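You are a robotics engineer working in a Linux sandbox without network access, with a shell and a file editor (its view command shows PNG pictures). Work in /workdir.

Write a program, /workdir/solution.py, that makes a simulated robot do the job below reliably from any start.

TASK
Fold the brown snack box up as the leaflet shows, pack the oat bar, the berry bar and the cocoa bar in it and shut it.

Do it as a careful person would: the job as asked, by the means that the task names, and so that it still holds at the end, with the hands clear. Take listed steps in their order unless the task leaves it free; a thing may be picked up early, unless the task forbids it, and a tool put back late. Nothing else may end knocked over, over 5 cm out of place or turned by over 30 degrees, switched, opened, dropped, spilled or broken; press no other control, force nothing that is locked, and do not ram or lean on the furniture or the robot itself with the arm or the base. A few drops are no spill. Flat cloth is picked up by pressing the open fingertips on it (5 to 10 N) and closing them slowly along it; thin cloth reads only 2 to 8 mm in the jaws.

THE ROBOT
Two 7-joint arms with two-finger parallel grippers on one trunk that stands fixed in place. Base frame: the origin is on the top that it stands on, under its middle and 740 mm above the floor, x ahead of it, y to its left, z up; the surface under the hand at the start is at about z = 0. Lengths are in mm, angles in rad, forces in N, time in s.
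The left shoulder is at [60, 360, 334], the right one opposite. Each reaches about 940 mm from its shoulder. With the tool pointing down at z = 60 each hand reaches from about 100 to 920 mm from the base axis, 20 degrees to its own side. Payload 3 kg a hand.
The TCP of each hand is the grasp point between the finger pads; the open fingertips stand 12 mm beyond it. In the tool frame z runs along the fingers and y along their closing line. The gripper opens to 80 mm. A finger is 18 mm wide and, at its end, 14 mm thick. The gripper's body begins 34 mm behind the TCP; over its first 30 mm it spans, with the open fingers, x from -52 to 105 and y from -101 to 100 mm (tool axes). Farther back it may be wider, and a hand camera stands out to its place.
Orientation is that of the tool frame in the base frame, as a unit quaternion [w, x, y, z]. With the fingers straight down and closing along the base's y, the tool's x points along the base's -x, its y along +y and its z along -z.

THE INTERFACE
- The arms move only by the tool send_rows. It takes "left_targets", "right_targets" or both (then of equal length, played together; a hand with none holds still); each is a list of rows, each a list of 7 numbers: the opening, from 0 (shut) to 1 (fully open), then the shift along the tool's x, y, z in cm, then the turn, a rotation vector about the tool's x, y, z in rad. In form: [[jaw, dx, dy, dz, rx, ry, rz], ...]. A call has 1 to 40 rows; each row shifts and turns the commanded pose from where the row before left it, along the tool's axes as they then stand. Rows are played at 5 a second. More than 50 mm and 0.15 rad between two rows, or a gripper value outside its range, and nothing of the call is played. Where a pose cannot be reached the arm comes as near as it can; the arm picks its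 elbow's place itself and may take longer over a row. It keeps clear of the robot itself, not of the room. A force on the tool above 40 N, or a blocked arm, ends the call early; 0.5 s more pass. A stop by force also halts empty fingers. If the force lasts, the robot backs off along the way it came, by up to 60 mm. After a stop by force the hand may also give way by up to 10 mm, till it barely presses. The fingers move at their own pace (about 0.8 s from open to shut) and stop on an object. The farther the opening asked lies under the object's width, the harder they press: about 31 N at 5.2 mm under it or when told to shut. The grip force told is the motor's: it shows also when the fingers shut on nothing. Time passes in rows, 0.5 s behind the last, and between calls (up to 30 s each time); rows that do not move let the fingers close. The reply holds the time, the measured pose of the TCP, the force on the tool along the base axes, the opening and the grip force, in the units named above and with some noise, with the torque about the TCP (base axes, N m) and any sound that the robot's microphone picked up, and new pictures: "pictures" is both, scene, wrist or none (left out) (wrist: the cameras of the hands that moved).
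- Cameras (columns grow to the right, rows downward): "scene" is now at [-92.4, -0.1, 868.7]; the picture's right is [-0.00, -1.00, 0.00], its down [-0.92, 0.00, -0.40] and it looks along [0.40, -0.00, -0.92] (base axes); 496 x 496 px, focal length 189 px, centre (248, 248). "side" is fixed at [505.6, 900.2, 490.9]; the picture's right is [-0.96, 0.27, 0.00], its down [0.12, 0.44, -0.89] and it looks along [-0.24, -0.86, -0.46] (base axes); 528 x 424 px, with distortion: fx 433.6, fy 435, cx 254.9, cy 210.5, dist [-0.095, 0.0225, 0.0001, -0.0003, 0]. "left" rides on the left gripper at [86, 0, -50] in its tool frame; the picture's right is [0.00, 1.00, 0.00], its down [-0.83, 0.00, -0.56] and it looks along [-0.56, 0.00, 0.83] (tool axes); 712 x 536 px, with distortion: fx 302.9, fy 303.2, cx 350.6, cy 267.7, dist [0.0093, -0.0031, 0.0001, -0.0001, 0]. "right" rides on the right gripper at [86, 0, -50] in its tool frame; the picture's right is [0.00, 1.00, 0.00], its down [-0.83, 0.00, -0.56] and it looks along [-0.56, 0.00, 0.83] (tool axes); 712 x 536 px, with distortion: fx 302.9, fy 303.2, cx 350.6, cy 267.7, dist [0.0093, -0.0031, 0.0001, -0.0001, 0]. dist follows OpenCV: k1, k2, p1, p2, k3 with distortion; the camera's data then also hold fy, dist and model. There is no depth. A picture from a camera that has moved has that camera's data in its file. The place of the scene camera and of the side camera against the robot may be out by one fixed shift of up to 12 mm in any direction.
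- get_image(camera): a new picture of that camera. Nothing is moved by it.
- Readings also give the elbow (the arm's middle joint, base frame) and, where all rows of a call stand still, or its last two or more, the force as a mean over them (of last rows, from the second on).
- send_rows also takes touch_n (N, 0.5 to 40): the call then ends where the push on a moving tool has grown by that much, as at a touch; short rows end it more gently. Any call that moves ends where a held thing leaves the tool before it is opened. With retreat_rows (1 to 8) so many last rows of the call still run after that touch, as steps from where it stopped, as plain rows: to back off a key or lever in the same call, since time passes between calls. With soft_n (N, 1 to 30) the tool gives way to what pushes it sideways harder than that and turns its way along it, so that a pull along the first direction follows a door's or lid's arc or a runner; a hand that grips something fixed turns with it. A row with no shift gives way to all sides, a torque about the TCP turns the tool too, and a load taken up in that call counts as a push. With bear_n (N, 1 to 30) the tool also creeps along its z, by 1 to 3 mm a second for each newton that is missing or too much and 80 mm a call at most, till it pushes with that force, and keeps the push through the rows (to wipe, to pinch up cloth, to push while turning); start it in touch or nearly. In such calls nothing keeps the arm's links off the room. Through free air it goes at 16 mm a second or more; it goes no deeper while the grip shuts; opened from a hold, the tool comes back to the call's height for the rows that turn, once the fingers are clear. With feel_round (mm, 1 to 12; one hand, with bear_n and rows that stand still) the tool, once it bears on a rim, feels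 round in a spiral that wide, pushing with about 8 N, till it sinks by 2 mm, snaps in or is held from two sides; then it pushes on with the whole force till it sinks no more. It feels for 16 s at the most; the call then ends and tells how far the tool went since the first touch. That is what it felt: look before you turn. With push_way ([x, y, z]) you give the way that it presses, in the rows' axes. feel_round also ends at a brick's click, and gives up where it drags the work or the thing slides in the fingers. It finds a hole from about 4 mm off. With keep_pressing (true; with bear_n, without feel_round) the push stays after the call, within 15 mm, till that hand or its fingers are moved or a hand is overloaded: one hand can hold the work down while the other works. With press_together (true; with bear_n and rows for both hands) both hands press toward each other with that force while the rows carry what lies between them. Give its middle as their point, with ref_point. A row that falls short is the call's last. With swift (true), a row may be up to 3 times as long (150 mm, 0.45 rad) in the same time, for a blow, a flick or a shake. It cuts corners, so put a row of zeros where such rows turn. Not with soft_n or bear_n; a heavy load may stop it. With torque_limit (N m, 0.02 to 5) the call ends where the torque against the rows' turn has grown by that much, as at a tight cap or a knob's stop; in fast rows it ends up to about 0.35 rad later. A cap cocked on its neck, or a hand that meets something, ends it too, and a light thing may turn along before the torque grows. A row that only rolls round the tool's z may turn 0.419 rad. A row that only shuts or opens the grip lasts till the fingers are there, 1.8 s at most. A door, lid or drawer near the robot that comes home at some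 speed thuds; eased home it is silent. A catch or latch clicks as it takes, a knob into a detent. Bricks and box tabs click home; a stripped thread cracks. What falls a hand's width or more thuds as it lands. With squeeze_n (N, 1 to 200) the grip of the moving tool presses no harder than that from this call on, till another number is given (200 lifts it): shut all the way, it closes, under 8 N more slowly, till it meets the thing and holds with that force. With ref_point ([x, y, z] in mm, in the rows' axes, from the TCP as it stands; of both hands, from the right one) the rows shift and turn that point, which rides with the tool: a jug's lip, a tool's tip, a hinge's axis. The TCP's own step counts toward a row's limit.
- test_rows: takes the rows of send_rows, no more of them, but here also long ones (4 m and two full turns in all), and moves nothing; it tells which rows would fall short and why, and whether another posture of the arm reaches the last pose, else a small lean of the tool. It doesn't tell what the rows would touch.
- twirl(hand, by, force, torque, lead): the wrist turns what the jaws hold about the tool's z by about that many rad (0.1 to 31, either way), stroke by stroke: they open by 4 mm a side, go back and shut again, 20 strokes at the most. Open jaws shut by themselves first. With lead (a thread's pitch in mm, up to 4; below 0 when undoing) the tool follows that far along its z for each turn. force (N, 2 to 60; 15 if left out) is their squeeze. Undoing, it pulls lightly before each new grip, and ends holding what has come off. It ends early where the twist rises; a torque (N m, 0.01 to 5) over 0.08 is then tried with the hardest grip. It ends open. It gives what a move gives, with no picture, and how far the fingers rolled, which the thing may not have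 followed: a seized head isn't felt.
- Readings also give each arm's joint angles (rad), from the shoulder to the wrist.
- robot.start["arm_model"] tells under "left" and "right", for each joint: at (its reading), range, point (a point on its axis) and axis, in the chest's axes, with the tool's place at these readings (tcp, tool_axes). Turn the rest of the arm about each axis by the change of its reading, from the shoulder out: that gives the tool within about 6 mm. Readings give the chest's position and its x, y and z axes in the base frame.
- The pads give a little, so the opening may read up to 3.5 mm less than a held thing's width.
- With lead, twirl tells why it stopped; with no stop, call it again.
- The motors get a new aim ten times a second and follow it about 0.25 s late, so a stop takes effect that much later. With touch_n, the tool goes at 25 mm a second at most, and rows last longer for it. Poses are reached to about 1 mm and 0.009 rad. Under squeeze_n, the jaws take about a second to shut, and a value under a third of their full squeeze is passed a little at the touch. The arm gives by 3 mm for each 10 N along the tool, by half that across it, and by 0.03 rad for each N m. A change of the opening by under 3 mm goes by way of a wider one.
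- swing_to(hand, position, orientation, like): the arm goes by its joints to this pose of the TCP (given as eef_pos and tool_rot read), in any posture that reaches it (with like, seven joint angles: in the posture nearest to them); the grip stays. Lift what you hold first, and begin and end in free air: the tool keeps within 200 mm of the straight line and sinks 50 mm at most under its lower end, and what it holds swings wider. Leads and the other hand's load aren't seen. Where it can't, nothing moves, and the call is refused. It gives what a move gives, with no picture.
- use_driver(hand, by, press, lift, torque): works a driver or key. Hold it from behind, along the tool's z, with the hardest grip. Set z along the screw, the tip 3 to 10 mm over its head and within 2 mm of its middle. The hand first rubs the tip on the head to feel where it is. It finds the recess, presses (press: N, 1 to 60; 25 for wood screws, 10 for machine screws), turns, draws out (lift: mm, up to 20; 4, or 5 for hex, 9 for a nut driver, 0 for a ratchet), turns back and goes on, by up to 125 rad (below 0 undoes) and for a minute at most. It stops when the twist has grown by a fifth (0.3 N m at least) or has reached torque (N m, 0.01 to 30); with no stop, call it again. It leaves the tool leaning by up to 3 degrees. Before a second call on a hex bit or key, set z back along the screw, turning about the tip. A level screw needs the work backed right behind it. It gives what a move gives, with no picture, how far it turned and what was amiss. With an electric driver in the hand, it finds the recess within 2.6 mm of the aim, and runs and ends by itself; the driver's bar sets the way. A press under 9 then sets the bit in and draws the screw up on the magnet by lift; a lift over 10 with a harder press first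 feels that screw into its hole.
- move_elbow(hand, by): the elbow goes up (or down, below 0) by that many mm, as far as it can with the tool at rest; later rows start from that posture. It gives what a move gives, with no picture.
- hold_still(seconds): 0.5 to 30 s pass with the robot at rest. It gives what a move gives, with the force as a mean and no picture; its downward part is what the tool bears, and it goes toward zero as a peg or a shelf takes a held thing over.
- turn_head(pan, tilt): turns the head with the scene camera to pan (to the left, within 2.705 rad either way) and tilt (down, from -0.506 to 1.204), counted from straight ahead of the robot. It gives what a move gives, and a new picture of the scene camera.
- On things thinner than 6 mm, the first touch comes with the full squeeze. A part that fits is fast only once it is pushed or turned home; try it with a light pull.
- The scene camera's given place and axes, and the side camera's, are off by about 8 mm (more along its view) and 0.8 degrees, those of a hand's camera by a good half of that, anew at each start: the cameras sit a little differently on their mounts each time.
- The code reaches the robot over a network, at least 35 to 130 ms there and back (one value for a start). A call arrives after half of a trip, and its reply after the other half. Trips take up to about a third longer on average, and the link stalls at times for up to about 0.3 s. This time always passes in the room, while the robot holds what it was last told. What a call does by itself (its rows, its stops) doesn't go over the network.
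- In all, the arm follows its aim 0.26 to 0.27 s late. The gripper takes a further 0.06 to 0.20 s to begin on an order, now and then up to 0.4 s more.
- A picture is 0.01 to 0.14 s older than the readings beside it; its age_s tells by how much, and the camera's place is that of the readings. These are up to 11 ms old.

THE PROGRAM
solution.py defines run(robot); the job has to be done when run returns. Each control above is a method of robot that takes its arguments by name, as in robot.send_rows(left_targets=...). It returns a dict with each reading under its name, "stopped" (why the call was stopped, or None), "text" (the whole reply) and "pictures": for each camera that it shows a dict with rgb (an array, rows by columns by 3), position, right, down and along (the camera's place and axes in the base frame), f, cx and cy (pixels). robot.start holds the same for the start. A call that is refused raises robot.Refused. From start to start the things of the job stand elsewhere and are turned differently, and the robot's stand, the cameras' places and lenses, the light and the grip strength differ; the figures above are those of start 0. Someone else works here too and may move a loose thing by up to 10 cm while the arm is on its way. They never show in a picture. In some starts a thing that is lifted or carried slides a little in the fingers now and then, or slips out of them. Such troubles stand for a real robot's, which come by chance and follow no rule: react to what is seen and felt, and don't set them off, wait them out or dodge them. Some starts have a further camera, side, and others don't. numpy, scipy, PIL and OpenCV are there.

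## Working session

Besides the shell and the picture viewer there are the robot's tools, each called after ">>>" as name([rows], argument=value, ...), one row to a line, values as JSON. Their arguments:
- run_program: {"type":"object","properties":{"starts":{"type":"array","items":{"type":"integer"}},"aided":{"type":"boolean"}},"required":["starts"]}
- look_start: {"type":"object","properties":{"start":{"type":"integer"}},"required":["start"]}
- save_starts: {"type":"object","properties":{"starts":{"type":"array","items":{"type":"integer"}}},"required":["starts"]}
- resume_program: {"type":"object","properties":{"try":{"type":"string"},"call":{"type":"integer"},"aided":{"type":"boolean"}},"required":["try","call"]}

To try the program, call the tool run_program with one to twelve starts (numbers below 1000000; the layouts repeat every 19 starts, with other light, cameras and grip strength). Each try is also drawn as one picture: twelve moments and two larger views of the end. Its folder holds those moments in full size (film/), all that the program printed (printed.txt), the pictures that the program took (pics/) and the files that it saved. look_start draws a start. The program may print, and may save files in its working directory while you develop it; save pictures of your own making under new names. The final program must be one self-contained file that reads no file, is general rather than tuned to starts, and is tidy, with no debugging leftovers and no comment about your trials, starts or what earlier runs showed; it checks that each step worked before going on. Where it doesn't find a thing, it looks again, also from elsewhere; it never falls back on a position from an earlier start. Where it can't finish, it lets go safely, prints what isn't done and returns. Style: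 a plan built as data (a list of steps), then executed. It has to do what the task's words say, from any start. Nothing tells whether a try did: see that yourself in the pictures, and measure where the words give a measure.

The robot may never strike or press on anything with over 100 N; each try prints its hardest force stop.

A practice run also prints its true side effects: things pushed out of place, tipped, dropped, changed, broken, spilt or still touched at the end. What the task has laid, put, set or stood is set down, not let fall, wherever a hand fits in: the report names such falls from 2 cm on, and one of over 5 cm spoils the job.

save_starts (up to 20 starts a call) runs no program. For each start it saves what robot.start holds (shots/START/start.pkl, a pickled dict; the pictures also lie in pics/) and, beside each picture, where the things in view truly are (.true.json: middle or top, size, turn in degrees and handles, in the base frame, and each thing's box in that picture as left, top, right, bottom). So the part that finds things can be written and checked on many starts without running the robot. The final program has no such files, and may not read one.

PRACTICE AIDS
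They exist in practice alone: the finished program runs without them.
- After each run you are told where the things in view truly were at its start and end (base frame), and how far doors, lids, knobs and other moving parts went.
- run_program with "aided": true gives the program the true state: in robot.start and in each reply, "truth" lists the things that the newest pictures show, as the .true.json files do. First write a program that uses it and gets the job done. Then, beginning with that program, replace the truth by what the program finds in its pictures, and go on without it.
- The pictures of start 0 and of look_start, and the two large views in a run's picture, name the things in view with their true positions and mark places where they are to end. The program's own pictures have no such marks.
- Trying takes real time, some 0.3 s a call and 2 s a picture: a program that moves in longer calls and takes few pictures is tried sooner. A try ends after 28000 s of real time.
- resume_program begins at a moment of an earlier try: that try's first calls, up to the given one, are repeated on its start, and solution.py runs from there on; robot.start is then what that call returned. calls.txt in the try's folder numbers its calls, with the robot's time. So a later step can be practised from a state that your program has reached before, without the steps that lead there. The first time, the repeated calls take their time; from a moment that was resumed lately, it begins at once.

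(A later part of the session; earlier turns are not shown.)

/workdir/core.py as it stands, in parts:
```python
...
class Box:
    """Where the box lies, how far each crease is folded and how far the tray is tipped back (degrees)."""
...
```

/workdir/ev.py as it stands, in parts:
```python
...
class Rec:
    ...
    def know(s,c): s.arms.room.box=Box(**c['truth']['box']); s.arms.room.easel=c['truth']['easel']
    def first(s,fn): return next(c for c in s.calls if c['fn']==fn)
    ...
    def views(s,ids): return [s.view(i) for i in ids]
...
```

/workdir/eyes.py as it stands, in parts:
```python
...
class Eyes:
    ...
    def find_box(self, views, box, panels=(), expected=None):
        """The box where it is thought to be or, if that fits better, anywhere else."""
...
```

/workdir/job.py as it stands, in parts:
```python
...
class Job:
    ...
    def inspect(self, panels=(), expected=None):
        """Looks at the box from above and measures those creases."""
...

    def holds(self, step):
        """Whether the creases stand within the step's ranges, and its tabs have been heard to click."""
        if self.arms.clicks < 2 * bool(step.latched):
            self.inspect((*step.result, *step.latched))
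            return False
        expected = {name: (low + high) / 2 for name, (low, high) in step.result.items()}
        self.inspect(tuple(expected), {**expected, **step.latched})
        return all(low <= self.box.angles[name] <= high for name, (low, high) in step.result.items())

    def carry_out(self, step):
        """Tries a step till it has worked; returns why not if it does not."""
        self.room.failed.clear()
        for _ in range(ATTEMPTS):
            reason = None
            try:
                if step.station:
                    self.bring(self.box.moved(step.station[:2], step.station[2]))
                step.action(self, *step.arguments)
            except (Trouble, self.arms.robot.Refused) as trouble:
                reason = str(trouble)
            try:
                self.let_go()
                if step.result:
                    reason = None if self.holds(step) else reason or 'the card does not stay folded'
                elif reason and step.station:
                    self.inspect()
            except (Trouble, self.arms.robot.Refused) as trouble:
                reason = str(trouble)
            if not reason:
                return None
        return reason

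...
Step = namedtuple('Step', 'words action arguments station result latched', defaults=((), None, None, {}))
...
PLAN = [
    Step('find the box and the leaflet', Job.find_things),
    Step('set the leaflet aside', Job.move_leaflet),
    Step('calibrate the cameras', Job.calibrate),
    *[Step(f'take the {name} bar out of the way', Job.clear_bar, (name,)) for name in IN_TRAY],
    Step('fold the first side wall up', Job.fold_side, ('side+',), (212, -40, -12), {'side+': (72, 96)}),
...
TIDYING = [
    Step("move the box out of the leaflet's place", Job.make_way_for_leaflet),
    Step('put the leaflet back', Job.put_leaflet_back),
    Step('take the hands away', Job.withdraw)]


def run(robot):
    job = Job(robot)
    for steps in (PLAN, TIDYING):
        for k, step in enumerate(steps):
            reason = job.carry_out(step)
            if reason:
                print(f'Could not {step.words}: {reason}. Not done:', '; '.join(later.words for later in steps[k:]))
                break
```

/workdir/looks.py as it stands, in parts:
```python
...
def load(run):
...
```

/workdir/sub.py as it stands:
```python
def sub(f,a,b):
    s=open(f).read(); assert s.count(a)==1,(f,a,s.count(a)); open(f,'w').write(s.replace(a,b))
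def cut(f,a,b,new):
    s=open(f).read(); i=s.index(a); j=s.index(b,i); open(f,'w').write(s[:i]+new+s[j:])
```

```bash
cd /workdir && mkdir -p old/c9 && cp core.py arms.py ways.py eyes.py job.py old/c9/ && python - <<'E'
from sub import *
sub('job.py','''    def holds(self, step):
        """Whether the creases stand within the step's ranges, and its tabs have been heard to click."""''','''    def holds(self, step, finished):
        """Whether the creases stand within the step's ranges, and its tabs have been heard to click."""''')
sub('job.py','''        self.inspect(tuple(expected), {**expected, **step.latched})
''','''        self.inspect(tuple(expected), {**expected, **step.latched} if finished or step.latched or len(expected) > 1 else None)
''')
sub('job.py','''reason = None if self.holds(step) else''','''reason = None if self.holds(step, not reason) else''')
cut('job.py','def run(robot):','                break','XXXX')
s=open('job.py').read()
i=s.index('XXXX')
s=s[:i]+'''def run(robot):
    job = Job(robot)
    for steps in (PLAN, TIDYING, LEAVING):
        for k, step in enumerate(steps):
            reason = job.carry_out(step)
            if reason:
                print(f'Could not {step.words}: {reason}. Not done:', '; '.join(later.words for later in steps[k:]))
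                break
'''
open('job.py','w').write(s)
sub('job.py','''    Step('put the leaflet back', Job.put_leaflet_back),
    Step('take the hands away', Job.withdraw)]
''','''    Step('put the leaflet back', Job.put_leaflet_back)]

LEAVING = [Step('take the hands away', Job.withdraw)]
''')
E
tail -22 job.py; cat dbg.py; cat ev.py | head -80; cat mkdev.sh
```

```text
    Step('fold the back wall up', Job.raise_back, (), (292, 20, 0), {'back': (24, 50)}),
    Step('fold the flap', Job.fold_on_lid, ('flap', 108, 2), (285, 238, 0), {'flap': (42, 80)}),
    Step('fold the first wing', Job.fold_on_lid, ('wing+', 160, 10), (225, 190, 0), {'wing+': (85, 105)}),
    Step('fold the second wing', Job.fold_on_lid, ('wing-', 160, 10), (300, 232, 0), {'wing-': (85, 105)}),
    *[Step(f'pack the {name} bar', Job.pack, (name,), PACKING) for name in IN_TRAY],
    Step('shut the lid', Job.shut, (), PACKING, SHUT)]

TIDYING = [
    Step("move the box out of the leaflet's place", Job.make_way_for_leaflet),
    Step('put the leaflet back', Job.put_leaflet_back)]

LEAVING = [Step('take the hands away', Job.withdraw)]


def run(robot):
    job = Job(robot)
    for steps in (PLAN, TIDYING, LEAVING):
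        for k, step in enumerate(steps):
            reason = job.carry_out(step)
            if reason:
                print(f'Could not {step.words}: {reason}. Not done:', '; '.join(later.words for later in steps[k:]))
                break

import time,pickle,os,functools
np.set_printoptions(suppress=True,precision=1,linewidth=200)
NAMES={'left side':'side+','right side':'side-','left front ear':'front ear+','right front ear':'front ear-','left back ear':'back ear+','right back ear':'back ear-','front wall':'front','wall top':'top','inner wall':'inner','back wall':'back','lid':'lid','lid flap':'flap','left lid wing':'wing+','right lid wing':'wing-'}
LOG=open('log.txt','w'); REC=open('looks00.pkl','wb'); T0=time.time(); STATE={'n':0,'clock':0,'step':'','truth':None}
def log(*a): print(f"{STATE['n']:4d} {STATE['clock']:6.1f}",*a,file=LOG,flush=True)
def short(b): return f"({b.xy[0]:.1f},{b.xy[1]:.1f},{b.yaw:.1f}) "+' '.join(f"{n.replace('front ear','fe').replace('back ear','be')}={a:.0f}" for n,a in b.angles.items() if abs(a)>1.5)
class Truth:
    def __init__(s): s.box=Box(); s.easel=None; s.bars={}; s.things={}; s.seen=set()
    def note(s,truth):
        piv=[]; box=s.box=s.box.folded({}); tilt=0; s.seen=set()
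        for t in truth or []:
            n=t['name'].replace('brown snack box','').strip(); s.seen.add(NAMES.get(n,n))
            if n=='leaflet': s.easel=(np.array(t['centre'][:2]),t['yaw']+90)
            if n=='': box.yaw=(t['yaw']+360)%360-180; tilt=t['tilt']; box.angles['floor']=tilt; box.xy=np.array(t['centre'][:2])+91.5*(1-cos(tilt))*box.R[:2,1]; piv.append((vec(0,0,0),t['centre']))
            if n in NAMES: box.angles[NAMES[n]]=t['now']
            if n.endswith(' bar'): s.bars[n[:-4]]=(Place(*t['centre'][:2],max(0,t['foot_top_z'][0]),t['yaw']),t['tilt'])
            if n=='battery pack' and t['centre'][0]<600: s.things[n]=(rot(Z,t['yaw']),vec(*t['centre']),vec(*t['size'])/2); s.bars['battery']=(Place(*t['centre'][:2],0,t['yaw']+90),0)
        if piv and tilt<1:
            T=Box(angles=box.angles).placements()
            for t in truth:
                n=NAMES.get(t['name'].replace('brown snack box','').strip())
                if n in ('side+','side-','front','back','lid','flap','top','inner') and (n in ('side+','side-','front','back') or abs(t['pivot'][2])<3):
                    R,o=T[n]; piv.append((o+R@vec(*PANELS[n][1],1.5),t['pivot']))
            if len(piv)>3:
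                a=np.array([p[0][:2] for p in piv]); b=np.array([p[1][:2] for p in piv]); za=(a-a.mean(0))@[1,1j]; zb=(b-b.mean(0))@[1,1j]
                yaw=np.degrees(np.angle((zb*za.conj()).sum()))
                if abs(yaw-box.yaw)<0.7: box.yaw=yaw; box.xy=b.mean(0)-rot(Z,yaw)[:2,:2]@a.mean(0)
TRUTH=Truth()
def plain(x):
    if isinstance(x,Box): return {'xy':x.xy,'yaw':x.yaw,'angles':dict(x.angles)}
    if isinstance(x,Place): return tuple(x)
    return x
class Loud:
    def __init__(s,r): s.r=r; s.start=r.start; s.Refused=r.Refused; s.job=None; s.shots=0; TRUTH.note(r.start.get('truth'))
    def __getattr__(s,n):
        def f(**k):
            STATE['n']+=1
            try: r=getattr(s.r,n)(**k)
            except s.r.Refused as e: STATE['n']-=1; log('  REFUSED',n,str(e)[:200]); raise
            STATE['clock']=r.get('clock',STATE['clock'])
            if n=='get_image':
                TRUTH.note(r.get('truth')); p=dict(r['pictures'][k['camera']]); p['rgb']=cv2.imencode('.png',p['rgb'])[1]; s.shots+=1
                r['pictures'][k['camera']]['id']=s.shots
                pickle.dump(('shot',s.shots,k['camera'],p,{a:b for a,b in {**s.job.arms.reply,**r}.items() if a not in('pictures','text','arm_model')}),REC); REC.flush()
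                return r
            h=k.get('hand') or ('left' if 'left_targets' in k else 'right' if 'right_targets' in k else None)
            extra=[l[:220] for l in r['text'].split('\n') if l.strip() and not l.startswith(('left_','right_','left joints','right joints','clock','chest','head','stops so far','hardest')) and 'changed by as much' not in l]
            if h:
                b=s.job.box; log('    ',n[:5],h[0],b.local(vec(*r[h+'_eef_pos'])),'F',vec(*r[h+'_contact_force'])@b.R,'w',r[h+'_width'],*[f'{a}={v}' for a,v in k.items() if a in('bear_n','touch_n','squeeze_n')],*([f"| hold {vec(*r[OTHER[h]+'_contact_force'])@b.R} dq {np.abs(np.array(r[OTHER[h]+'_joint angles'])-s.job.arms.joints(OTHER[h])).max():.3f}"] if OTHER[h] in s.job.arms.engaged else []),*extra)
                q={x:vec(*r[x+'_joint angles'])[None] for x in OTHER}; P,g=s.job.room.gaps(h,q[h],r[h+'_width']/80,False); g['apart']=arms_apart(P,spheres(OTHER[h],q[OTHER[h]],r[OTHER[h]+'_width']/80)[0])
                g={a:round(v[0]) for a,v in g.items() if v[0]<6 and a in('joints','mast','itself','wall','easel','apart') and not(a=='easel' and 'leaf' in STATE['step'])}
                if g or 'leant' in r['text']: log('     TIGHT',g,q[h][0].round(2).tolist())
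            if n=='swing_to' and np.abs(np.array(r[h+'_joint angles'])-k['like']).max()>0.15: log('     swing off',(np.array(r[h+'_joint angles'])-k['like']).round(2).tolist())
            return r
        return f
def why(room,t):
    g=room.gaps(t.way.hand,t.Q,t.way.jaw,False)[1]; g['box']=g['box'][:2]
    if isinstance(t.way.detail,Box): return t.way.hand[0]+f' at {room.box.local(t.way.poses[1][0])} to '+short(t.way.detail)
    return t.way.hand[0]+str(np.round(np.hstack([np.ravel(d) for d in (t.way.detail if isinstance(t.way.detail,tuple) else [t.way.detail or 0])])).astype(int).tolist()).replace(' ','')+''.join(f' {k[:2]}{v.min():.0f}' for k,v in g.items() if v.min()<22)
class TrueEyes:
    def __init__(s,arms): s.arms=arms
    def take(s,*cams):
        out=[]
        for c in cams:
            r=s.arms.robot.get_image(camera=c); out.append({'id':r['pictures'][c].get('id'),'camera':c,'seen':set(TRUTH.seen)})
        return out
    def has(s,views,n): return any(n in v['seen'] for v in views)
    def find_leaflet(s,views): return TRUTH.easel if s.has(views,'leaflet') else None
    def fit_box(s,views,box,panels=(),expected=None): return TRUTH.box.folded({}) if views else None
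    find_box=fit_box
    def calibrate(s,views,box): return box
    def find_bar(s,views,name): return TRUTH.bars[name][0] if s.has(views,name+' bar') or name=='battery' else None
    def find_wall(s,views): return TRUTH.things['battery pack'][1][1]-962
    def on_table(s,P): return np.abs(P[...,1]-s.table_end-610)<600
    def bare(s,views,P): return (block_gap(P[...,None,:],0,TRUTH.things.values())>5)&s.on_table(P)
    mounts=slack=table=table_end=None
    find_thing=find_bar
    def find_table(s,views): return s.find_wall(views)+32
def recorded(E):
    for name in ('find_leaflet','fit_box','find_box','calibrate','find_thing','find_table'):
        def wrapped(s,views,*a,_f=getattr(E,name),_n=name,**kw):
            t=time.time(); out=res=_f(s,views,*a,**kw); share=None
            if _n=='fit_box': share,out=res
            _n={'find_thing':'find_bar','find_table':'find_wall'}.get(_n,_n); ids=[v['id'] if isinstance(v,dict) else v.picture.get('id') for v in views]
            pickle.dump(('call',_n,ids,[plain(x) for x in a],plain(out),{'box':plain(TRUTH.box),'easel':TRUTH.easel,'bars':{n:(tuple(p),t) for n,(p,t) in TRUTH.bars.items()}},STATE['step'],STATE['n']),REC); REC.flush()
            T=TRUTH.box; e=''
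            if isinstance(out,Box): e=f"err {T.local(np.r_[out.xy,0])[:2]} {out.yaw-T.yaw:.1f} "+' '.join(f'{n}{out.angles[n]-T.angles[n]:+.0f}' for n in PANELS if abs(out.angles[n]-T.angles[n])>5)
            elif _n=='find_bar' and out and a[0] in TRUTH.bars: p=TRUTH.bars[a[0]][0]; e=f"err {(vec(*out[:3])-p[:3])@rot(Z,p.yaw)} {wrap(out.yaw-p.yaw,180):.1f}"
            elif _n=='find_leaflet' and out and TRUTH.easel: e=f"err {out[0]-TRUTH.easel[0]} {out[1]-TRUTH.easel[1]:.1f}"
            elif out is None: e='true '+short(T) if 'box' in _n else ''
            if _n!='find_box' or out is None or STATE.get('fit') is not out: log('  ',_n,ids,a[0] if _n=='find_bar' else '',short(out) if isinstance(out,Box) else np.array(out) if isinstance(out,Place) else out,e,'' if share is None else '[%.2f]'%share,f'{time.time()-t:.1f}s')
            if _n=='calibrate': pickle.dump(s.mounts,open('mounts.pkl','wb')); log('     ',s.mounts)
            STATE['fit']=out
            return res
        setattr(E,name,wrapped)
    return E
def watch():
    begin,carry_out=Arms.begin,Job.carry_out
    def b(s,t): log('   begin',round(t.room),why(s.room,t)); return begin(s,t)
    Arms.begin=b
    init=Trouble.__init__
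    def ti(s,m): log('!! TROUBLE',m); print(f"   ! {STATE['n']} {STATE['step']}: {m[:110]}"); init(s,m)
    Trouble.__init__=ti
    def c(s,step):
        global REC; k=(PLAN+TIDYING).index(step); REC=open(f'looks{k:02d}.pkl','ab'); STATE['step']=f"{k} {step.action.__name__}{''.join(' '+str(a) for a in step.arguments[:1])}"
        pickle.dump({'box':plain(s.box),'true':plain(TRUTH.box),'easel':s.room.easel,'home':s.leaflet_home,'wall':s.room.wall,'things':TRUTH.things,'bars':{n:tuple(p) for n,p in s.places.items()},'offsets':(s.eyes.mounts,s.eyes.slack,s.eyes.table,s.eyes.table_end),'clicks':s.arms.clicks,'n':STATE['n'],'clock':STATE['clock']},open(f'state{k}.pkl','wb'))
        log('== STEP',STATE['step'],f'real {time.time()-T0:.0f} cpu {time.process_time():.0f}'); return carry_out(s,step)
    Job.carry_out=c
def dev_run(robot,eyes=None,first=0,last=99,state=None):
    global Eyes
    Eyes=recorded(eyes or TrueEyes); watch(); loud=Loud(robot); job=loud.job=Job(loud)
    if state:
        s=pickle.load(open(state,'rb')); job.room.box=Box(**s['box']); TRUTH.box=Box(**s['true']); job.room.easel=s['easel']; job.leaflet_home=s['home']; STATE['n']=s['n']; job.room.wall=s['wall']; TRUTH.things=s['things']
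        for n,p in s['bars'].items(): job.note(n,Place(*p))
        e=job.eyes; e.mounts,e.slack,e.table,e.table_end=s['offsets']; e.offsets=dict(e.mounts); job.arms.clicks=s['clicks']
    for k,step in enumerate(PLAN+TIDYING):
        if first<=k<=last:
            reason=job.carry_out(step)
            if reason: print('FAILED',k,step.words,reason); break
    log('== END'); print('end',STATE['n'],round(STATE['clock']),'s; real',round(time.time()-T0),'cpu',round(time.process_time()),short(job.box))
    return job
def trace(*words):
    mv=Arms.move
    def move(s,hand,*p,**k):
        r=mv(s,hand,*p,**k)
        if any(w in STATE['step'] for w in words) and p and hand not in s.engaged and (s.engaged or 'shut' in STATE['step']): s.robot.get_image(camera=hand); log('        ',short(TRUTH.box))
        return r
    Arms.move=move
import sys,glob,time
from looks import *
exec(''.join(open('/workdir/'+f).read() for f in('core.py','arms.py','ways.py','eyes.py')))
np.set_printoptions(suppress=True,precision=2,linewidth=200)
RUNS='100_start22 100_start24 100_start25 100_start26 100_start38 092_start20 092_start42 092_start46 092_start54 090_start23 090_start27 090_start35 090_start36 086_start21'.split()
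def short(b): return f"({b.xy[0]:.1f},{b.xy[1]:.1f},{b.yaw:.1f}) "+' '.join(f"{n.replace('front ear','fe').replace('back ear','be')}={a:.0f}" for n,a in b.angles.items() if abs(a)>1.5)
class Rec:
    def __init__(s,run):
        s.run=run; s.shots,s.calls=load(run); s.arms=Arms.__new__(Arms); s.arms.room=Room(); s.eyes=Eyes(s.arms)
        c=s.first('find_leaflet'); s.views(c['ids'])
    def cal(s): s.eyes.mounts=pickle.load(open('off.pkl','rb')).get(s.run) or pickle.load(open(f'runs/{s.run}/mounts.pkl','rb')); s.eyes.table_end=s.first('find_wall')['out']+(32 if s.run<'101' else 0); s.eyes.offsets=dict(s.eyes.mounts); s.eyes.slack=.2
    def know(s,c): s.arms.room.box=Box(**c['truth']['box']); s.arms.room.easel=c['truth']['easel']
    def first(s,fn): return next(c for c in s.calls if c['fn']==fn)
    def view(s,i):
        sh=s.shots[i]; s.arms.reply=sh['readings']; s.arms.jaw={h:s.arms.width(h)/80 for h in OTHER}; v=s.eyes.view(sh['camera'],pic(sh)); v.id=i; return v
    def views(s,ids): return [s.view(i) for i in ids]
def draw(v,pieces,signal='card',reach=3,z=2,mask=True):
    im=cv2.resize(v.picture['rgb'],None,fx=z,fy=z,interpolation=cv2.INTER_CUBIC)
    if mask:
        m=cv2.resize(np.uint8(v.robot<3000),None,fx=8*z,fy=8*z,interpolation=cv2.INTER_NEAREST)[:im.shape[0],:im.shape[1]]; cv2.drawContours(im,cv2.findContours(m,1,2)[0],-1,(0,200,255),1)
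    if pieces:
        e=v.edges(pieces,signal,reach); R,t=(np.array([p[i] for p in pieces])[e.piece] for i in(1,2)); P=(R@e.local[...,None])[...,0]+t
        for px,f,c in zip(v.project(P)[0],e.free,e.contrast): cv2.circle(im,tuple(np.int32((px+.5)*z-.5)),max(1,z-0),((0,255,0) if c>.5 else (255,0,0)) if f else ((255,255,0) if c>.5 else (255,0,255)),-1)
    return label(im,str(getattr(v,'id','')))
EYES=eyes.py sh mk.sh <<E
def run(robot): dev_run(robot, Eyes)
E
python -c "import solution" && rm -f log.txt looks*.pkl; python -m pyflakes solution.py 2>/dev/null | head; date
```

```bash
cd /workdir && cat core.py arms.py
```

```text
import math
from collections import namedtuple
from itertools import product

import cv2
import numpy as np
from scipy.spatial.transform import Rotation

X, Y, Z = np.eye(3)
OTHER = {'left': 'right', 'right': 'left'}


class Trouble(Exception):
    """A step cannot be carried out."""


# ---------------------------------------------------------------- geometry

def vec(*parts):
    return np.array(parts, float)


def norm(v):
    return np.linalg.norm(v, axis=-1)


def sin(deg):
    return math.sin(math.radians(deg))


def cos(deg):
    return math.cos(math.radians(deg))


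def wrap(deg, period=360):
    return (deg + period / 2) % period - period / 2


def rot(axis, deg):
    x, y, z = axis
    K = np.array([[0, -z, y], [z, 0, -x], [-y, x, 0]])
    return np.eye(3) + sin(deg) * K + (1 - cos(deg)) * K @ K


def rotvec(R):
    return Rotation.from_matrix(R).as_rotvec()


def heading(deg):
    return vec(cos(deg), sin(deg), 0)


def down(azimuth, lean=0, roll=0):
    """Fingers down, the camera toward azimuth; lean > 0 tips the wrist to the camera's side."""
    return rot(Z, azimuth) @ rot(Y, lean) @ rot(X, roll) @ np.diag([1., -1, -1])


def between(a, b, step, turn=0.14):
    """Evenly spaced poses after a, up to and including b."""
    rv = rotvec(a[1].T @ b[1])
    n = max(1, math.ceil(max(norm(b[0] - a[0]) / step, norm(rv) / turn)))
    return [(a[0] + (b[0] - a[0]) * k / n, a[1] @ Rotation.from_rotvec(rv * k / n).as_matrix())
            for k in range(1, n + 1)]


# ---------------------------------------------------------------- the arms

DH = [(0, 334, 0), (0, 0, -90), (0, 316, 90), (82.5, 0, 90), (-82.5, 384, -90), (0, 0, 90), (88, 0, 90)]
SIGN = {'right': vec(1, 1, 1, -1, 1, -1, 1), 'left': vec(-1, 1, -1, -1, -1, -1, -1)}
ZERO = vec(0, 0, 0, 0, 0, math.pi, 0)
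LIMITS = np.array([[-2.862, 2.862], [-1.728, 1.728], [-2.862, 2.862], [0.105, 3.037],
                   [-2.862, 2.862], [-0.576, 3.124], [-3.648, 2.077]])
BASE = {'left': vec(60, 360, 0), 'right': vec(60, -360, 0)}
TOOL = np.array([[-1, 0, 0, 0], [0, -1, 0, 0], [0, 0, 1, 207], [0, 0, 0, 1.]])
HAND, FINGER = 8, 9
# Spheres that cover an arm: link, centre in the link's frame, radius.
SPHERES = np.array(
    [(0, 0, 0, 20, 75), (0, 0, 0, 80, 65), (0, 0, 0, 140, 58), (0, -70, 30, 25, 55), (0, -70, -30, 25, 55),
     (1, 0, -75, 0, 56), (1, 0, -30, 0, 60), (1, 0, -25, -70, 58), (1, 0, 0, -130, 60),
     (2, 0, 0, 30, 58), (2, 0, 0, 75, 56), (2, 0, -70, 25, 58), (2, 0, -130, 0, 58), (2, 0, -180, 0, 56),
     (3, 0, 0, -100, 58), (3, 25, 15, -55, 56), (3, 82, 58, 0, 54), (3, 82, 25, 0, 55),
     (4, 0, 0, 25, 55), (4, 0, 0, 58, 54), (4, -55, 50, 15, 56), (4, -82, 100, 0, 57),
     (5, 0, 35, 0, 50), (5, 0, 82, 0, 49), (5, 0, 0, -230, 56), (5, 0, 35, -180, 52), (5, 0, 72, -135, 34),
     (5, 0, 85, -95, 32), (5, 0, 88, -55, 38),
     (6, 0, 0, 5, 50), (6, 45, 0, 0, 50), (6, 88, 38, 0, 45), (6, 88, -10, 0, 46),
     (7, 0, 0, 70, 46), (7, 0, 55, 85, 28), (7, 0, -55, 85, 28)]
    + [(HAND, 0, y, z, r) for y in range(-80, 81, 20) for z, r in ((-55, 23), (-85, 28))]
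    + [(HAND, -35, 0, -54, 21), (HAND, -35, 0, -70, 21), (HAND, 45, 0, -88, 14), (HAND, 66, 0, -78, 12),
       (HAND, 88, 0, -66, 23)]
    + [(FINGER, 0, s * y, z, r) for s in (1, -1) for y, z, r in ((8, 3, 10), (10, -18, 13))], float)
LINK, RADIUS = SPHERES[:, 0].astype(int), SPHERES[:, 4]
MAST = np.array([(0, 0, 15, 48), (0, 0, 55, 40), (50, 10, 90, 18), (50, -10, 90, 18)]
                + [(x, 0, 90, 28) for x in (20, -20, -60, -100)]
                + [(-6 - 0.195 * (z - 100), 0, z, 21) for z in range(110, 860, 20)], float)


def frames(hand, Q):
    """Frames of the base, the seven links and the tool for each row of joint angles."""
    angles = SIGN[hand] * Q + ZERO
    c, s = np.cos(angles), np.sin(angles)
    F = np.zeros((len(Q), 9, 4, 4))
    F[:, 0] = np.eye(4)
    F[:, 0, :3, 3] = BASE[hand]
    for j, (a, d, twist) in enumerate(DH):
        ca, sa = round(cos(twist)), round(sin(twist))
        T = np.zeros((len(Q), 4, 4))
        T[:, 0, 0], T[:, 0, 1] = c[:, j], -s[:, j]
        T[:, 1, 0], T[:, 1, 1] = s[:, j] * ca, c[:, j] * ca
        T[:, 2, 0], T[:, 2, 1] = s[:, j] * sa, c[:, j] * sa
        T[:, :, 2:] = [[0, a], [-sa, -sa * d], [ca, ca * d], [0, 1]]
        F[:, j + 1] = F[:, j] @ T
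    F[:, 8] = F[:, 7] @ TOOL
    return F


def tool_pose(hand, q):
    T = frames(hand, q[None])[0, 8]
    return T[:3, 3], T[:3, :3]


def solve(hand, P, R, Q, pull=0):
    """Joint angles near Q for the poses P, R, and which of them were reached."""
    rest, Q = Q, Q.copy()
    todo = np.arange(len(Q))
    for k in range(pull + 14):
        F = frames(hand, Q[todo])
        miss = np.c_[(P[todo] - F[:, 8, :3, 3]) / 300, rotvec(R[todo] @ F[:, 8, :3, :3].transpose(0, 2, 1))]
        if k >= pull:
            off = np.abs(miss).max(1) > 1e-3
            todo, F, miss = todo[off], F[off], miss[off]
            if not len(todo):
                break
        axes = F[:, 1:8, :3, 2] * SIGN[hand][:, None]
        Jt = np.concatenate([np.cross(axes, (F[:, 8:, :3, 3] - F[:, 1:8, :3, 3]) / 300), axes], 2)
        J = Jt.transpose(0, 2, 1)
        drift = (0.7 * (k < pull) * (rest[todo] - Q[todo]))[..., None]
        step = (drift + Jt @ np.linalg.solve(J @ Jt + 1e-5 * np.eye(6), miss[..., None] - J @ drift))[..., 0]
        Q[todo] += step * np.minimum(1, 0.5 / (np.abs(step).max(1, keepdims=True) + 1e-9))
    reached = np.ones(len(Q), bool)
    reached[todo] = False
    return Q, reached


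def usual_posture(hand, P, R, swivel):
    wrist, sign = P - R[:, :, 2] * 207 - BASE[hand], SIGN[hand][0]
    bearing = np.arctan2(wrist[:, 1], wrist[:, 0])
    roll = math.pi - sign * (np.arctan2(-R[:, 0, 1], R[:, 1, 1]) + math.pi - bearing)
    one = np.ones(len(P))
    return np.c_[sign * bearing - 1.2 * swivel, 0.1 - 0.3 * np.abs(swivel) * one, 1.2 * swivel * one, 2.5 * one,
                 0.6 * swivel * one, 0.6 * one, (roll + 3.927) % (2 * math.pi) - 3.927]


def joint_room(Q):
    return np.minimum(Q - LIMITS[:, 0], LIMITS[:, 1] - Q).min(-1)


def spheres(hand, Q, jaw):
    centres = SPHERES[:, 1:4].copy()
    if hand == 'left':
        centres[np.isin(LINK, (1, 3, 5)), 1] *= -1
        centres[np.isin(LINK, (2, 4, 6)), 2] *= -1
    centres[LINK == FINGER, 1] += np.sign(centres[LINK == FINGER, 1]) * 40 * jaw
    F = frames(hand, Q)[:, np.minimum(LINK, HAND)]
    return (F[..., :3, :3] @ centres[..., None])[..., 0] + F[..., :3, 3]


def distances(A, B):
    squares = (A * A).sum(-1)[..., None] + (B * B).sum(-1)[..., None, :] - 2 * A @ np.swapaxes(B, -1, -2)
    return np.sqrt(np.maximum(squares, 0))


def arms_apart(A, B):
    """Gap between two arms' spheres; hands are known better than links and may come closer."""
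    sure = 15 * np.outer(LINK >= HAND, LINK >= HAND)
    return (distances(A, B) - (RADIUS[:, None] + RADIUS - sure)).min((-1, -2))


# ---------------------------------------------------------------- the box

def both_sides(name, parent, hinge, outward, outline):
    return {name + tag: (parent.replace('*', tag), (s * hinge[0], hinge[1]), (s * outward[0], outward[1]),
                         [(s * u, v) for u, v in outline][::s]) for tag, s in (('+', 1), ('-', -1))}


def symmetric(half):
    return half + [(-u, v) for u, v in half[::-1]]


# Panels of the flat blank in the box's frame (u across, v toward the front wall):
# parent, a point on the crease, direction away from the parent, outline.
PANELS = {
    'floor': (None, (0, -91.5), (0, 1), symmetric([(86.3, -91.5), (86.3, 91.5)])),
    **both_sides('side', 'floor', (86.3, 0), (1, 0), [(86.3, -89), (135.3, -89), (135.3, 89), (86.3, 89)]),
    **both_sides('front ear', 'side*', (112, 88), (0, 1),
                 [(90.5, 89), (133, 89), (133, 129.5), (123, 149.5), (90.5, 149.5)]),
    **both_sides('back ear', 'side*', (112, -88), (0, -1),
                 [(91.5, -89), (91.5, -143.5), (123, -143.5), (133, -123.5), (133, -89)]),
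    'front': ('floor', (0, 91.5), (0, 1), symmetric([(88.5, 91.5), (88.5, 138.5)])),
    'top': ('front', (0, 138.5), (0, 1), symmetric([(86, 138.5), (86, 145.6)])),
    'inner': ('top', (0, 145.6), (0, 1), symmetric([(84.5, 145.6), (82, 192.5)])),
    'back': ('floor', (0, -91.5), (0, -1), symmetric([(88.5, -139), (88.5, -91.5)])),
    'lid': ('back', (0, -139), (0, -1), symmetric([(84, -312), (84, -139)])),
    'flap': ('lid', (0, -312), (0, -1), symmetric([(67, -353), (78, -312)])),
    **both_sides('wing', 'lid', (82, -225), (1, 0),
                 [(84, -306), (123, -291), (123, -187), (106, -159), (92, -147), (84, -145)])}
CARD, WALL = 3.0, 50.5
BAR, BATTERY = vec(120, 36, 19), vec(140, 68, 26)
SIZES = {'oat': BAR, 'berry': BAR, 'cocoa': BAR, 'battery': BATTERY}


class Box:
    """Where the box lies, how far each crease is folded and how far the tray is tipped back (degrees)."""

    def __init__(self, xy=(0, 0), yaw=0, angles=None):
        self.xy, self.yaw = vec(*xy[:2]), yaw
        self.angles = {**dict.fromkeys(PANELS, 0.0), **(angles or {})}

    def moved(self, xy, yaw):
        return Box(xy, yaw, self.angles)

    def folded(self, angles):
        return Box(self.xy, self.yaw, {**self.angles, **angles})

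    @property
    def R(self):
        return rot(Z, self.yaw)

    def at(self, *p):
        return np.r_[self.xy, 0] + self.R @ vec(*p)

    def local(self, p):
        return (p - np.r_[self.xy, 0]) @ self.R

    def pose(self, p, R):
        return self.at(*p), self.R @ R

    def placements(self):
        """For each panel the turn and shift that take its flat outline to where it is."""
        placed = {}
        for name, (parent, hinge, outward, _) in PANELS.items():
            R0, t0 = placed[parent] if parent else (self.R, np.r_[self.xy, 0])
            R, pivot = rot((outward[1], -outward[0], 0), self.angles[name]), vec(*hinge, CARD / 2)
            placed[name] = (R0 @ R, t0 + R0 @ (pivot - R @ pivot))
        return placed

    def outline(self, names=PANELS):
        return np.vstack([np.c_[PANELS[name][3], np.zeros(len(PANELS[name][3]))] @ R.T + t
                          for name, (R, t) in self.placements().items() if name in names])

    def hull(self, names):
        """One upright block round these panels, from the table up."""
        points = self.local(self.outline(names))
        low, high = points.min(0) * (1, 1, 0), points.max(0)
        return self.R, self.at(*(low + high) / 2), (high - low) / 2

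    def blocks(self):
        blocks = []
        for name, (R, t) in self.placements().items():
            outline = np.array(PANELS[name][3])
            low, high = outline.min(0), outline.max(0)
            blocks.append((R, t + R @ vec(*(low + high) / 2, CARD / 2), vec(*(high - low) / 2, CARD / 2)))
        return blocks


# ---------------------------------------------------------------- planning

def block_gap(P, radii, blocks):
    gap = np.full(P.shape[:-2], 999.0)
    for R, centre, half in blocks:
        d = np.abs((P - centre) @ R) - half
        gap = np.minimum(gap, (norm(np.maximum(d, 0)) + np.minimum(d.max(-1), 0) - radii).min(-1))
    return gap


def easel_gap(P, radii, xy, yaw):
    L = (P - np.r_[xy, 0]) @ rot(Z, yaw)
    faces = np.maximum(-0.879 * (L[..., 0] + 96.5) + 0.477 * L[..., 2], 0.986 * (L[..., 0] - 96.5) + 0.166 * L[..., 2])
    section, end = np.maximum(faces, L[..., 2] - 265), np.abs(L[..., 1]) - 210
    outside = np.hypot(np.maximum(section, 0), np.maximum(end, 0))
    return (outside + np.minimum(np.maximum(section, end), 0) - radii).min(-1)


# One hand's way through some poses, as wished and as the arm would take it.
Way = namedtuple('Way', 'hand jaw poses cost detail', defaults=(0, None))
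Track = namedtuple('Track', 'way Q spheres room cost')


class Room:
    """What the arms have to keep clear of."""

    def __init__(self):
        self.box, self.easel, self.things, self.carrier = Box(), None, {}, None
        self.wall, self.ahead = -555, 610
        self.failed = []        # postures from or to which the robot found no way

    def gaps(self, hand, Q, jaw, fingers=True):
        P = spheres(hand, Q, jaw)
        moving, outer = LINK >= 2, (LINK >= 5) & (fingers | (LINK < FINGER))
        M, O = P[:, moving], P[:, outer]
        gaps = {
            'joints': joint_room(Q) * 200,
            'mast': (distances(M, MAST[:, :3]) - RADIUS[moving, None] - MAST[:, 3]).min((1, 2)),
            'itself': (distances(O, P[:, LINK <= 1]) - RADIUS[outer, None] - RADIUS[LINK <= 1]).min((1, 2)),
            'other base': (norm(O - BASE[OTHER[hand]] - np.minimum(O[..., 2:], 100) * Z) - RADIUS[outer]).min(1) - 105,
            'wall': (M[..., 1] - RADIUS[moving]).min(1) - self.wall,
            'ahead': (np.maximum(self.ahead - O[..., 0] + 0.3 * O[..., 2], O[..., 2] - 280) - RADIUS[outer]).min(1),
            'table': (O[..., 2] - RADIUS[outer]).min(1) + 10,
            'box': block_gap(O, RADIUS[outer], self.box.blocks()) + 10,
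            'things': block_gap(O, RADIUS[outer], self.things.values()) + 10,
            'fingers': block_gap(P[:, LINK == FINGER], RADIUS[LINK == FINGER], self.things.values()) + 4}
        if self.easel:
            gaps['easel'] = easel_gap(M, RADIUS[moving], *self.easel)
        if hand == self.carrier:
            tool = frames(hand, Q)[:, None, 8, :3]
            bar = tool[..., 3] - 10 * Z + vec(-44, 0, 44)[:, None] * np.cross(tool[..., 1], Z)
            gaps['bar to easel'], gaps['bar to box'] = easel_gap(bar, 28, *self.easel), block_gap(bar, 22, self.box.blocks())
        return P, gaps

    def tracks(self, ways, ignore=(), swivels=(0, 0.35, -0.35, 0.7, -0.7)):
        """All postures that take the ways, best first; from its third pose on a way may move the box."""
        found = []
        for hand, jaw, count in sorted({(w.hand, w.jaw, len(w.poses)) for w in ways}):
            group = [w for w in ways if (w.hand, w.jaw, len(w.poses)) == (hand, jaw, count)]
            index, swivel = np.repeat(np.arange(len(group)), len(swivels)), np.tile(swivels, len(group))
            P, R = (np.array([[pose[i] for pose in w.poses] for w in group]) for i in (0, 1))
            Q = usual_posture(hand, P[index, 0], R[index, 0], swivel)
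            room, history = np.full(len(Q), 999.0), []
            for k in range(count):
                if not len(Q):
                    break
                Q, reached = solve(hand, P[index, k], R[index, k], Q, pull=0 if k else 8)
                S, gaps = self.gaps(hand, Q, jaw, fingers=False)
                wrist = P[index, k] - 207 * R[index, k, :, 2] - BASE[hand]
                gaps['cramped'] = np.maximum(norm(wrist[:, :2]) - 245, wrist[:, 2] - 470)
                room = np.min([room] + [gap for name, gap in gaps.items()
                                        if name not in ignore and (name != 'box' or k < 2)], 0)
                keep = reached & (room > 0)
                history = [(q[keep], s[keep]) for q, s in history + [(Q, S)]]
                Q, room, index, swivel = Q[keep], room[keep], index[keep], swivel[keep]
            found += [Track(group[index[i]], np.array([q[i] for q, _ in history]), np.array([s[i] for _, s in history]),
                            room[i], group[index[i]].cost + 4 * abs(swivel[i])) for i in range(len(Q))]
        for hand, q in self.failed:
            found = [t._replace(cost=t.cost + 60 * (t.way.hand == hand and np.abs(t.Q[0] - q).max() < 0.2)) for t in found]
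        return sorted(found, key=lambda t: -merit(t.room, t.cost))


AMPLE = 35


def merit(room, cost):
    return np.minimum(room, AMPLE) - cost


def best_pair(workers, holders, extra=lambda worker, holder: 0):
    """The tracks for two hands that leave the most room, and that room."""
    best = (-999, None, None, -999)
    for worker in workers:
        side, y = np.sign(BASE[worker.way.hand][1]), worker.way.poses[0][0][1]
        mates = [(t, worker.cost + t.cost + extra(worker.way.detail, t.way.detail) + max(0, side * (t.way.poses[0][0][1] - y) - 60) / 4)
                 for t in holders if t.way.hand != worker.way.hand]
        mates = [(t, cost) for t, cost in mates if merit(min(worker.room, t.room), cost) > best[0]]
        if not mates:
            continue
        cost, room = vec(*(c for _, c in mates)), vec(*(min(t.room, worker.room) for t, _ in mates))
        alive = np.arange(len(mates))
        for k, held in [(k, -1) for k in range(len(worker.spheres))[::-1]] + [(0, 0)]:
            if len(alive):
                others = np.array([mates[i][0].spheres[held] for i in alive])
                room[alive] = np.minimum(room[alive], arms_apart(worker.spheres[k], others))
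                alive = alive[merit(room[alive], cost[alive]) > best[0]]
        if len(alive):
            i = alive[np.argmax(merit(room[alive], cost[alive]))]
            best = (merit(room[i], cost[i]), worker, mates[i][0], room[i])
    return best[1:]


# ---------------------------------------------------------------- moving

TIP = 12.2          # the fingertips stand this far beyond the TCP
LEAST_ROOM = 6
LEAST_CHANGE = 0.04  # of the opening; the fingers take a detour for less


def parked(hand, position, azimuth):
    p, R = vec(*position)[None], down(azimuth)[None]
    return solve(hand, p, R, usual_posture(hand, p, R, 0), pull=8)[0][0]


PARKED = {'left': parked('left', (280, 530, 380), 160), 'right': parked('right', (330, -378, 370), 180)}


class Arms:
    """Moves the two arms and keeps track of what they were last told."""

    def __init__(self, robot, room):
        self.robot, self.room, self.reply = robot, room, robot.start
        self.jaw = {hand: round(min(1.0, self.width(hand) / 80), 1) for hand in OTHER}
        self.aim = {hand: self.pose(hand) for hand in OTHER}
        self.begun = {hand: self.joints(hand) for hand in OTHER}
        self.engaged, self.clicks = set(), 0
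        self.random = np.random.default_rng(0)

    def pose(self, hand):
        w, x, y, z = self.reply[hand + '_tool_rot']
        return vec(*self.reply[hand + '_eef_pos']), Rotation.from_quat([x, y, z, w]).as_matrix()

    def joints(self, hand):
        return vec(*self.reply[hand + '_joint angles'])

    def force(self, hand):
        return vec(*self.reply[hand + '_contact_force'])

    def width(self, hand):
        return self.reply[hand + '_width']

    def body(self, hand):
        return spheres(hand, self.joints(hand)[None], self.jaw[hand])[0]

    def rows(self, hand, poses, step):
        """Rows from the last aim through the poses; a pose's third item is a new opening."""
        last, rows = self.aim[hand], []
        for pose in poses:
            part = between(last, pose, step)
            change = pose[2] - self.jaw[hand] if len(pose) > 2 else 0
            notches = max(1, int(abs(change) / LEAST_CHANGE))
            jaws = np.round(self.jaw[hand] + change * np.ceil(np.arange(1, len(part) + 1) * notches / len(part)) / notches, 3)
            for jaw, (p, R) in zip(jaws, part):
                rows.append([float(x) for x in (jaw, *((p - last[0]) @ last[1] / 10), *rotvec(last[1].T @ R))])
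                last = (p, R)
            self.jaw[hand] = float(jaws[-1])
        return rows

    def move(self, hand, *poses, step=40, still=0, push=None, may_stop=False, **options):
        """Takes the tool through the poses; tells whether it got to the end."""
        rows = self.rows(hand, poses, step)
        rows += [[self.jaw[hand], 0, 0, 0, 0, 0, 0]] * still
        if push is not None:
            options['push_way'] = [float(x) for x in push @ self.aim[hand][1]]
        stopped = None
        while rows and not stopped:
            self.reply = self.robot.send_rows(**{hand + '_targets': rows[:40]}, pictures='none', **options)
            stopped = self.reply['stopped'] or ('out of reach' in self.reply['text'] and 'out of reach')
            self.clicks += sum(line.count('click') for line in self.reply['text'].split('\n') if 'heard' in line)
            rows = rows[40:]
        wanted = poses[-1][:2] if poses else self.aim[hand]
        (p, R), force = self.pose(hand), self.force(hand)
        loaded = norm(force) > 2
        if loaded:
            p = p - R @ (vec(0.15, 0.15, 0.3) * (force @ R))
        if stopped:
            self.aim[hand] = (p, R if norm(rotvec(R.T @ wanted[1])) > 0.02 else wanted[1])
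        elif 'bear_n' in options or (norm(force) < 12 and np.abs(p - wanted[0]).max() > 1.6):
            self.aim[hand] = (p, wanted[1])
        else:
            self.aim[hand] = wanted
        if stopped and not may_stop:
            if stopped == 'out of reach':
                self.room.failed.append((hand, self.begun[hand]))
            raise Trouble(f'the {hand} hand was stopped: {stopped}')
        return not stopped

    def shift(self, hand, by, **options):
        p, R = self.aim[hand]
        return self.move(hand, (p + by, R), **options)

    def grip(self, hand, jaw, **options):
        if jaw != self.jaw[hand] or options:
            self.jaw[hand] = jaw
            self.move(hand, still=1, **options)

    def wait(self, seconds):
        self.reply = self.robot.hold_still(seconds=seconds)

    def release(self, hand):
        if hand in self.engaged:
            self.engaged.discard(hand)
            self.shift(hand, 14 * Z, may_stop=True)

    def rise(self, hand, height=85):
        self.release(hand)
        for _ in range(3):
            if self.aim[hand][0][2] > height - 2 or self.shift(hand, Z * (height - self.aim[hand][0][2]), may_stop=True):
                return

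    def routes(self, hand, goal, search, vias=(), margin=26, ceiling=2000):
        """Lists of postures that lead to the goal by free straight joint moves, simple ones first."""
        start, other = self.joints(hand), self.body(OTHER[hand])

        def gaps(Q):
            S, found = self.room.gaps(hand, Q, self.jaw[hand])
            return np.array([found.pop('joints') + 20, arms_apart(S, other), ceiling - S[:, -2, 2], *found.values()])

        at_ends = gaps(np.array([start, goal])).min(1, keepdims=True)
        need = np.minimum(np.minimum(at_ends - 3, 0.65 * at_ends), margin)

        def free(a, b):
            Q = np.linspace(a, b, int(np.abs(b - a).max() / 0.04) + 2)
            return (gaps(Q[len(Q) // 8::len(Q) // 4 + 1]) >= need).all() and (gaps(Q) >= need).all()

        def escapes(q):
            (p, R), side = tool_pose(hand, q), np.sign(BASE[hand][1])
            steps = np.array([(0, 0, 60), (0, 0, 130), (0, 0, 220), (60, 0, 130), (0, 100 * side, 60),
                              (60, 120 * side, 150), (80, 0, 260), (0, -50 * side, 100)])
            Q, reached = solve(hand, p + steps, np.tile(R, (len(steps), 1, 1)), np.tile(q, (len(steps), 1)))
            Q = [*Q[reached]] + [q + vec(0, -a, 0, -b, 0, a + b, 0) for a, b in ((0.3, 0), (0.35, 0.25), (0.6, 0.4))]
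            return [[q]] + [[q, higher] for higher in Q if free(q, higher)]

        def shortened(path):
            k = next(k for k in range(len(path) - 1, 0, -1) if k == 1 or free(path[0], path[k]))
            return [path[k]] + (shortened(path[k:]) if k < len(path) - 1 else [])

        if free(start, goal):
            yield [goal]
        for via in vias:
            path = [start, *via, goal]
            if all(free(a, b) for a, b in zip(path, path[1:])):
                yield shortened(path)
        trees = escapes(start), escapes(goal)
        joined = [a + b[::-1] for a in trees[0] for b in trees[1]][1:]
        for path in sorted(joined, key=lambda path: norm(np.diff(path, axis=0)).sum() + 0.3 * len(path)):
            if all(free(a, b) for a, b in zip(path, path[1:])):
                yield path[1:]
        for k in range(2000 if search else 0):
            mine, yours = trees[k % 2], trees[1 - k % 2]
            path = mine[self.random.integers(len(mine))]
            path = path + [path[-1] + self.random.normal(0, 0.25, 7)]
            if free(*path[-2:]):
                mine.append(path)
                mate = min(yours, key=lambda p: norm(p[-1] - path[-1]))
                if free(path[-1], mate[-1]):
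                    a, b = (mate, path) if k % 2 else (path, mate)
                    yield shortened(a + b[::-1])

    def leg(self, hand, goal):
        """One straight joint move; a short one goes by rows where the robot will not swing."""
        start, (p, R) = self.joints(hand), tool_pose(hand, goal)
        x, y, z, w = Rotation.from_matrix(R).as_quat().tolist()
        try:
            self.reply = self.robot.swing_to(hand=hand, position=p.tolist(), orientation=[w, x, y, z], like=goal.tolist())
        except self.robot.Refused:
            return np.abs(goal - start).max() < 0.7 and self.move(
                hand, *[tool_pose(hand, q) for q in np.linspace(start, goal, 7)[1:]], may_stop=True)
        self.aim[hand] = self.pose(hand)
        if self.reply['stopped']:
            raise Trouble(f'the {hand} arm was stopped: {self.reply["stopped"]}')
        return True

    def try_swing(self, hand, goal, search=False):
        if np.abs(self.joints(hand) - goal).max() < 0.02:
            return True
        routes = self.routes(hand, goal, search)
        for _ in range(5):
            route, before = next(routes, None), self.joints(hand)
            if route is None:
                break
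            if all(self.leg(hand, q) for q in route):
                return True
            if np.abs(self.joints(hand) - before).max() > 0.05:
                routes = self.routes(hand, goal, search)
        if search:
            self.room.failed.append((hand, goal))
        return False

    def swing(self, hand, goal):
        other = OTHER[hand]
        if self.try_swing(hand, goal):
            return
        if other not in self.engaged:
            self.rise(other)
            self.try_swing(other, PARKED[other])
        if not self.try_swing(hand, goal, search=True):
            raise Trouble(f'no free way for the {hand} arm')

    def glide(self, hand, goal):
        """Like a swing, but low and in short legs, through the lane between the robot and the leaflet."""
        Q = np.linspace(self.joints(hand), goal, 8)
        F = frames(hand, Q)[:, 8]
        line, vias = np.linspace(F[0, :3, 3], F[-1, :3, 3], 8), []
        for up, x in product((0, 50, 100), (300, 275, 250, 340)):
            lane = np.maximum(x, 60 + np.sqrt(np.maximum(0, (x + 25) ** 2 - (line[:, 1] - BASE[hand][1]) ** 2)))
            via, reached = solve(hand, np.c_[lane, line[:, 1], line[:, 2] + up], F[:, :3, :3], Q)
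            vias += [via[reached], via[1:-1][reached[1:-1]]]
        route = next((route for above in (70, 160, 900)
                      for route in self.routes(hand, goal, above > 100, vias, 12, line[:, 2].max() + above)), None)
        if route is None:
            raise Trouble(f'no free way for the {hand} arm')
        for a, b in zip([Q[0]] + route, route):
            for q in np.linspace(a, b, int(np.abs(b - a).max() / 0.5) + 2)[1:]:
                p, R = tool_pose(hand, q)
                p[2] = max(p[2], line[:, 2].min())
                if not self.leg(hand, solve(hand, p[None], R[None], q[None])[0][0]):
                    raise Trouble(f'no free way for the {hand} arm')

    def park(self, hand):
        self.rise(hand)
        self.swing(hand, PARKED[hand])

    def begin(self, track):
        """Brings a hand to the start of its track, with the other arm out of the way."""
        hand, other = track.way.hand, OTHER[track.way.hand]
        self.rise(hand)
        if other not in self.engaged and arms_apart(track.spheres, self.body(other)).min() < 40:
            self.park(other)
        self.grip(hand, track.way.jaw)
        self.swing(hand, track.Q[0])
        self.begun[hand] = track.Q[0]
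        return hand

    def options(self, ways, ignore=()):
        """The tracks for these ways that leave room for the other arm, best first."""
        found = []
        for track in self.room.tracks([w for w in ways if w.hand not in self.engaged], ignore):
            other = OTHER[track.way.hand]
            body = self.body(other) if other in self.engaged else spheres(other, PARKED[other][None], 1)[0]
            found.append(track._replace(room=min(track.room, arms_apart(track.spheres, body).min())))
        return sorted((t for t in found if t.room >= LEAST_ROOM), key=lambda t: -merit(t.room, t.cost))

    def choose(self, ways, ignore=()):
        return next(iter(self.options(ways, ignore)), None)
```

```bash
cd /workdir && cat looks.py; cat > tnoexp.py <<'E'
from ev import *
for run in sys.argv[1:]:
    r=Rec(run); r.eyes.mounts=pickle.load(open(f'runs/{run}/mounts.pkl','rb')); r.eyes.table_end=r.first('find_wall')['out']; r.eyes.offsets=dict(r.eyes.mounts); r.eyes.slack=.2
    out=[]
    for c in r.calls:
        if c['fn']!='find_box': continue
        a=c['args']
        if len(a)<3 or not a[2] or len(a[2])!=1: continue
        r.know(c); views=r.views(c['ids']); T=Box(**c['truth']['box']); n=a[1][0]
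        b=r.eyes.find_box(views,Box(**a[0]),a[1],None)
        o=c['out']['angles'][n] if c['out'] else np.nan
        out.append(f"{n}:{T.angles[n]:.0f}/{o:.0f}/{b.angles[n] if b else np.nan:.0f}"+('!!' if not b or abs(b.angles[n]-T.angles[n])>6 else ''))
    print(run,' '.join(out),flush=True)
E
export OMP_NUM_THREADS=1; (python tnoexp.py 109_start37 109_start21 109_start28 109_start29 109_start30 109_start31 > o0 2>&1 &  python tnoexp.py 109_start32 109_start33 109_start34 109_start57 109_start70 109_start71 > o1 2>&1; wait); cat o0 o1
```

```text
import pickle,cv2,numpy as np
def load(run):
    import glob
    shots={}; calls=[]
    for name in sorted(glob.glob(f'/workdir/runs/{run}/looks*.pkl')):
        f=open(name,'rb')
        try:
            while True:
                r=pickle.load(f)
                if r[0]=='shot': shots[r[1]]={'camera':r[2],'pic':r[3],'readings':r[4]}
                else:
                    calls.append(dict(zip(('fn','ids','args','out','truth','step','n'),r[1:])))
                    for i in r[2]:
                        if i in shots: shots[i].setdefault('step',r[6])
        except (EOFError,pickle.UnpicklingError): pass
    return shots,calls
def pic(s):
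    p=dict(s['pic']); p['rgb']=cv2.imdecode(p['rgb'],1); return p
def sheet(ims,cols,name='/workdir/pics/m.png',w=None):
    w=w or 1400//cols; ims=[cv2.resize(i,(w,int(w*i.shape[0]/i.shape[1])),interpolation=cv2.INTER_AREA if i.shape[1]>w else cv2.INTER_CUBIC) for i in ims]; h=max(i.shape[0] for i in ims)
    out=np.zeros((h*((len(ims)+cols-1)//cols),w*cols,3),np.uint8)
    for k,i in enumerate(ims): out[k//cols*h:k//cols*h+i.shape[0],k%cols*w:k%cols*w+w]=i
    cv2.imwrite(name,out[...,::-1])
def label(im,t): im=np.ascontiguousarray(im); cv2.putText(im,t,(3,14),0,0.45,(255,255,0),1,cv2.LINE_AA); return im
109_start37 
109_start21 
109_start28 
109_start29 
109_start30 
109_start31 
109_start32 
109_start33 
109_start34 
109_start57 
109_start70 
109_start71 
```

```bash
cd /workdir && python - <<'E'
from looks import *
import collections
s,c=load('109_start37')
print(collections.Counter((x['fn'],len(x['args'])) for x in c))
for x in c:
    if len(x['args'])>2 and x['args'][2]: print(x['fn'],x['ids'],x['args'][1:],x['step'])
E
```

```text
Counter({('fit_box', 2): 40, ('find_bar', 1): 30, ('fit_box', 4): 29, ('find_leaflet', 0): 4, ('fit_box', 3): 2, ('find_box', 1): 2, ('find_wall', 0): 2, ('calibrate', 1): 1})
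fit_box [37, 38] [('side+',), {'side+': 84.0}, 0.9] 6 fold_side side+
fit_box [43, 44] [('side-',), {'side-': 84.0}, 0.9] 7 fold_side side-
fit_box [47, 48] [('front ear-',), {'front ear-': 96.0}, 0.9] 8 fold_ear front ear-
fit_box [53, 54] [('front ear+',), {'front ear+': 96.0}, 0.9] 9 fold_ear front ear+
fit_box [59, 60] [('back ear+',), {'back ear+': 96.0}, 0.9] 10 fold_ear back ear+
fit_box [63, 64] [('back ear-',), {'back ear-': 96.0}, 0.9] 11 fold_ear back ear-
fit_box [69, 70] [('front', 'top', 'inner'), {'front': 50.5, 'top': 36.5, 'inner': 10.0}, 0.9] 12 raise_front
fit_box [74, 75] [('front', 'top', 'inner'), {'front': 50.5, 'top': 36.5, 'inner': 10.0}, 0.9] 12 raise_front
fit_box [78, 79] [('front', 'top', 'inner'), {'front': 50.5, 'top': 36.5, 'inner': 10.0}, 0.9] 12 raise_front
fit_box [96, 97] [('front',), {'front': 89.0, 'top': 87, 'inner': 92}, 0.9] 13 roll_over
fit_box [101, 102] [('back',), {'back': 37.0}, 0.9] 14 raise_back
fit_box [108, 109] [('flap',), {'flap': 61.0}, 0.9] 15 fold_on_lid flap
fit_box [116, 117] [('wing+',), {'wing+': 95.0}, 0.9] 16 fold_on_lid wing+
fit_box [123, 124] [('wing-',), {'wing-': 95.0}, 0.9] 17 fold_on_lid wing-
```

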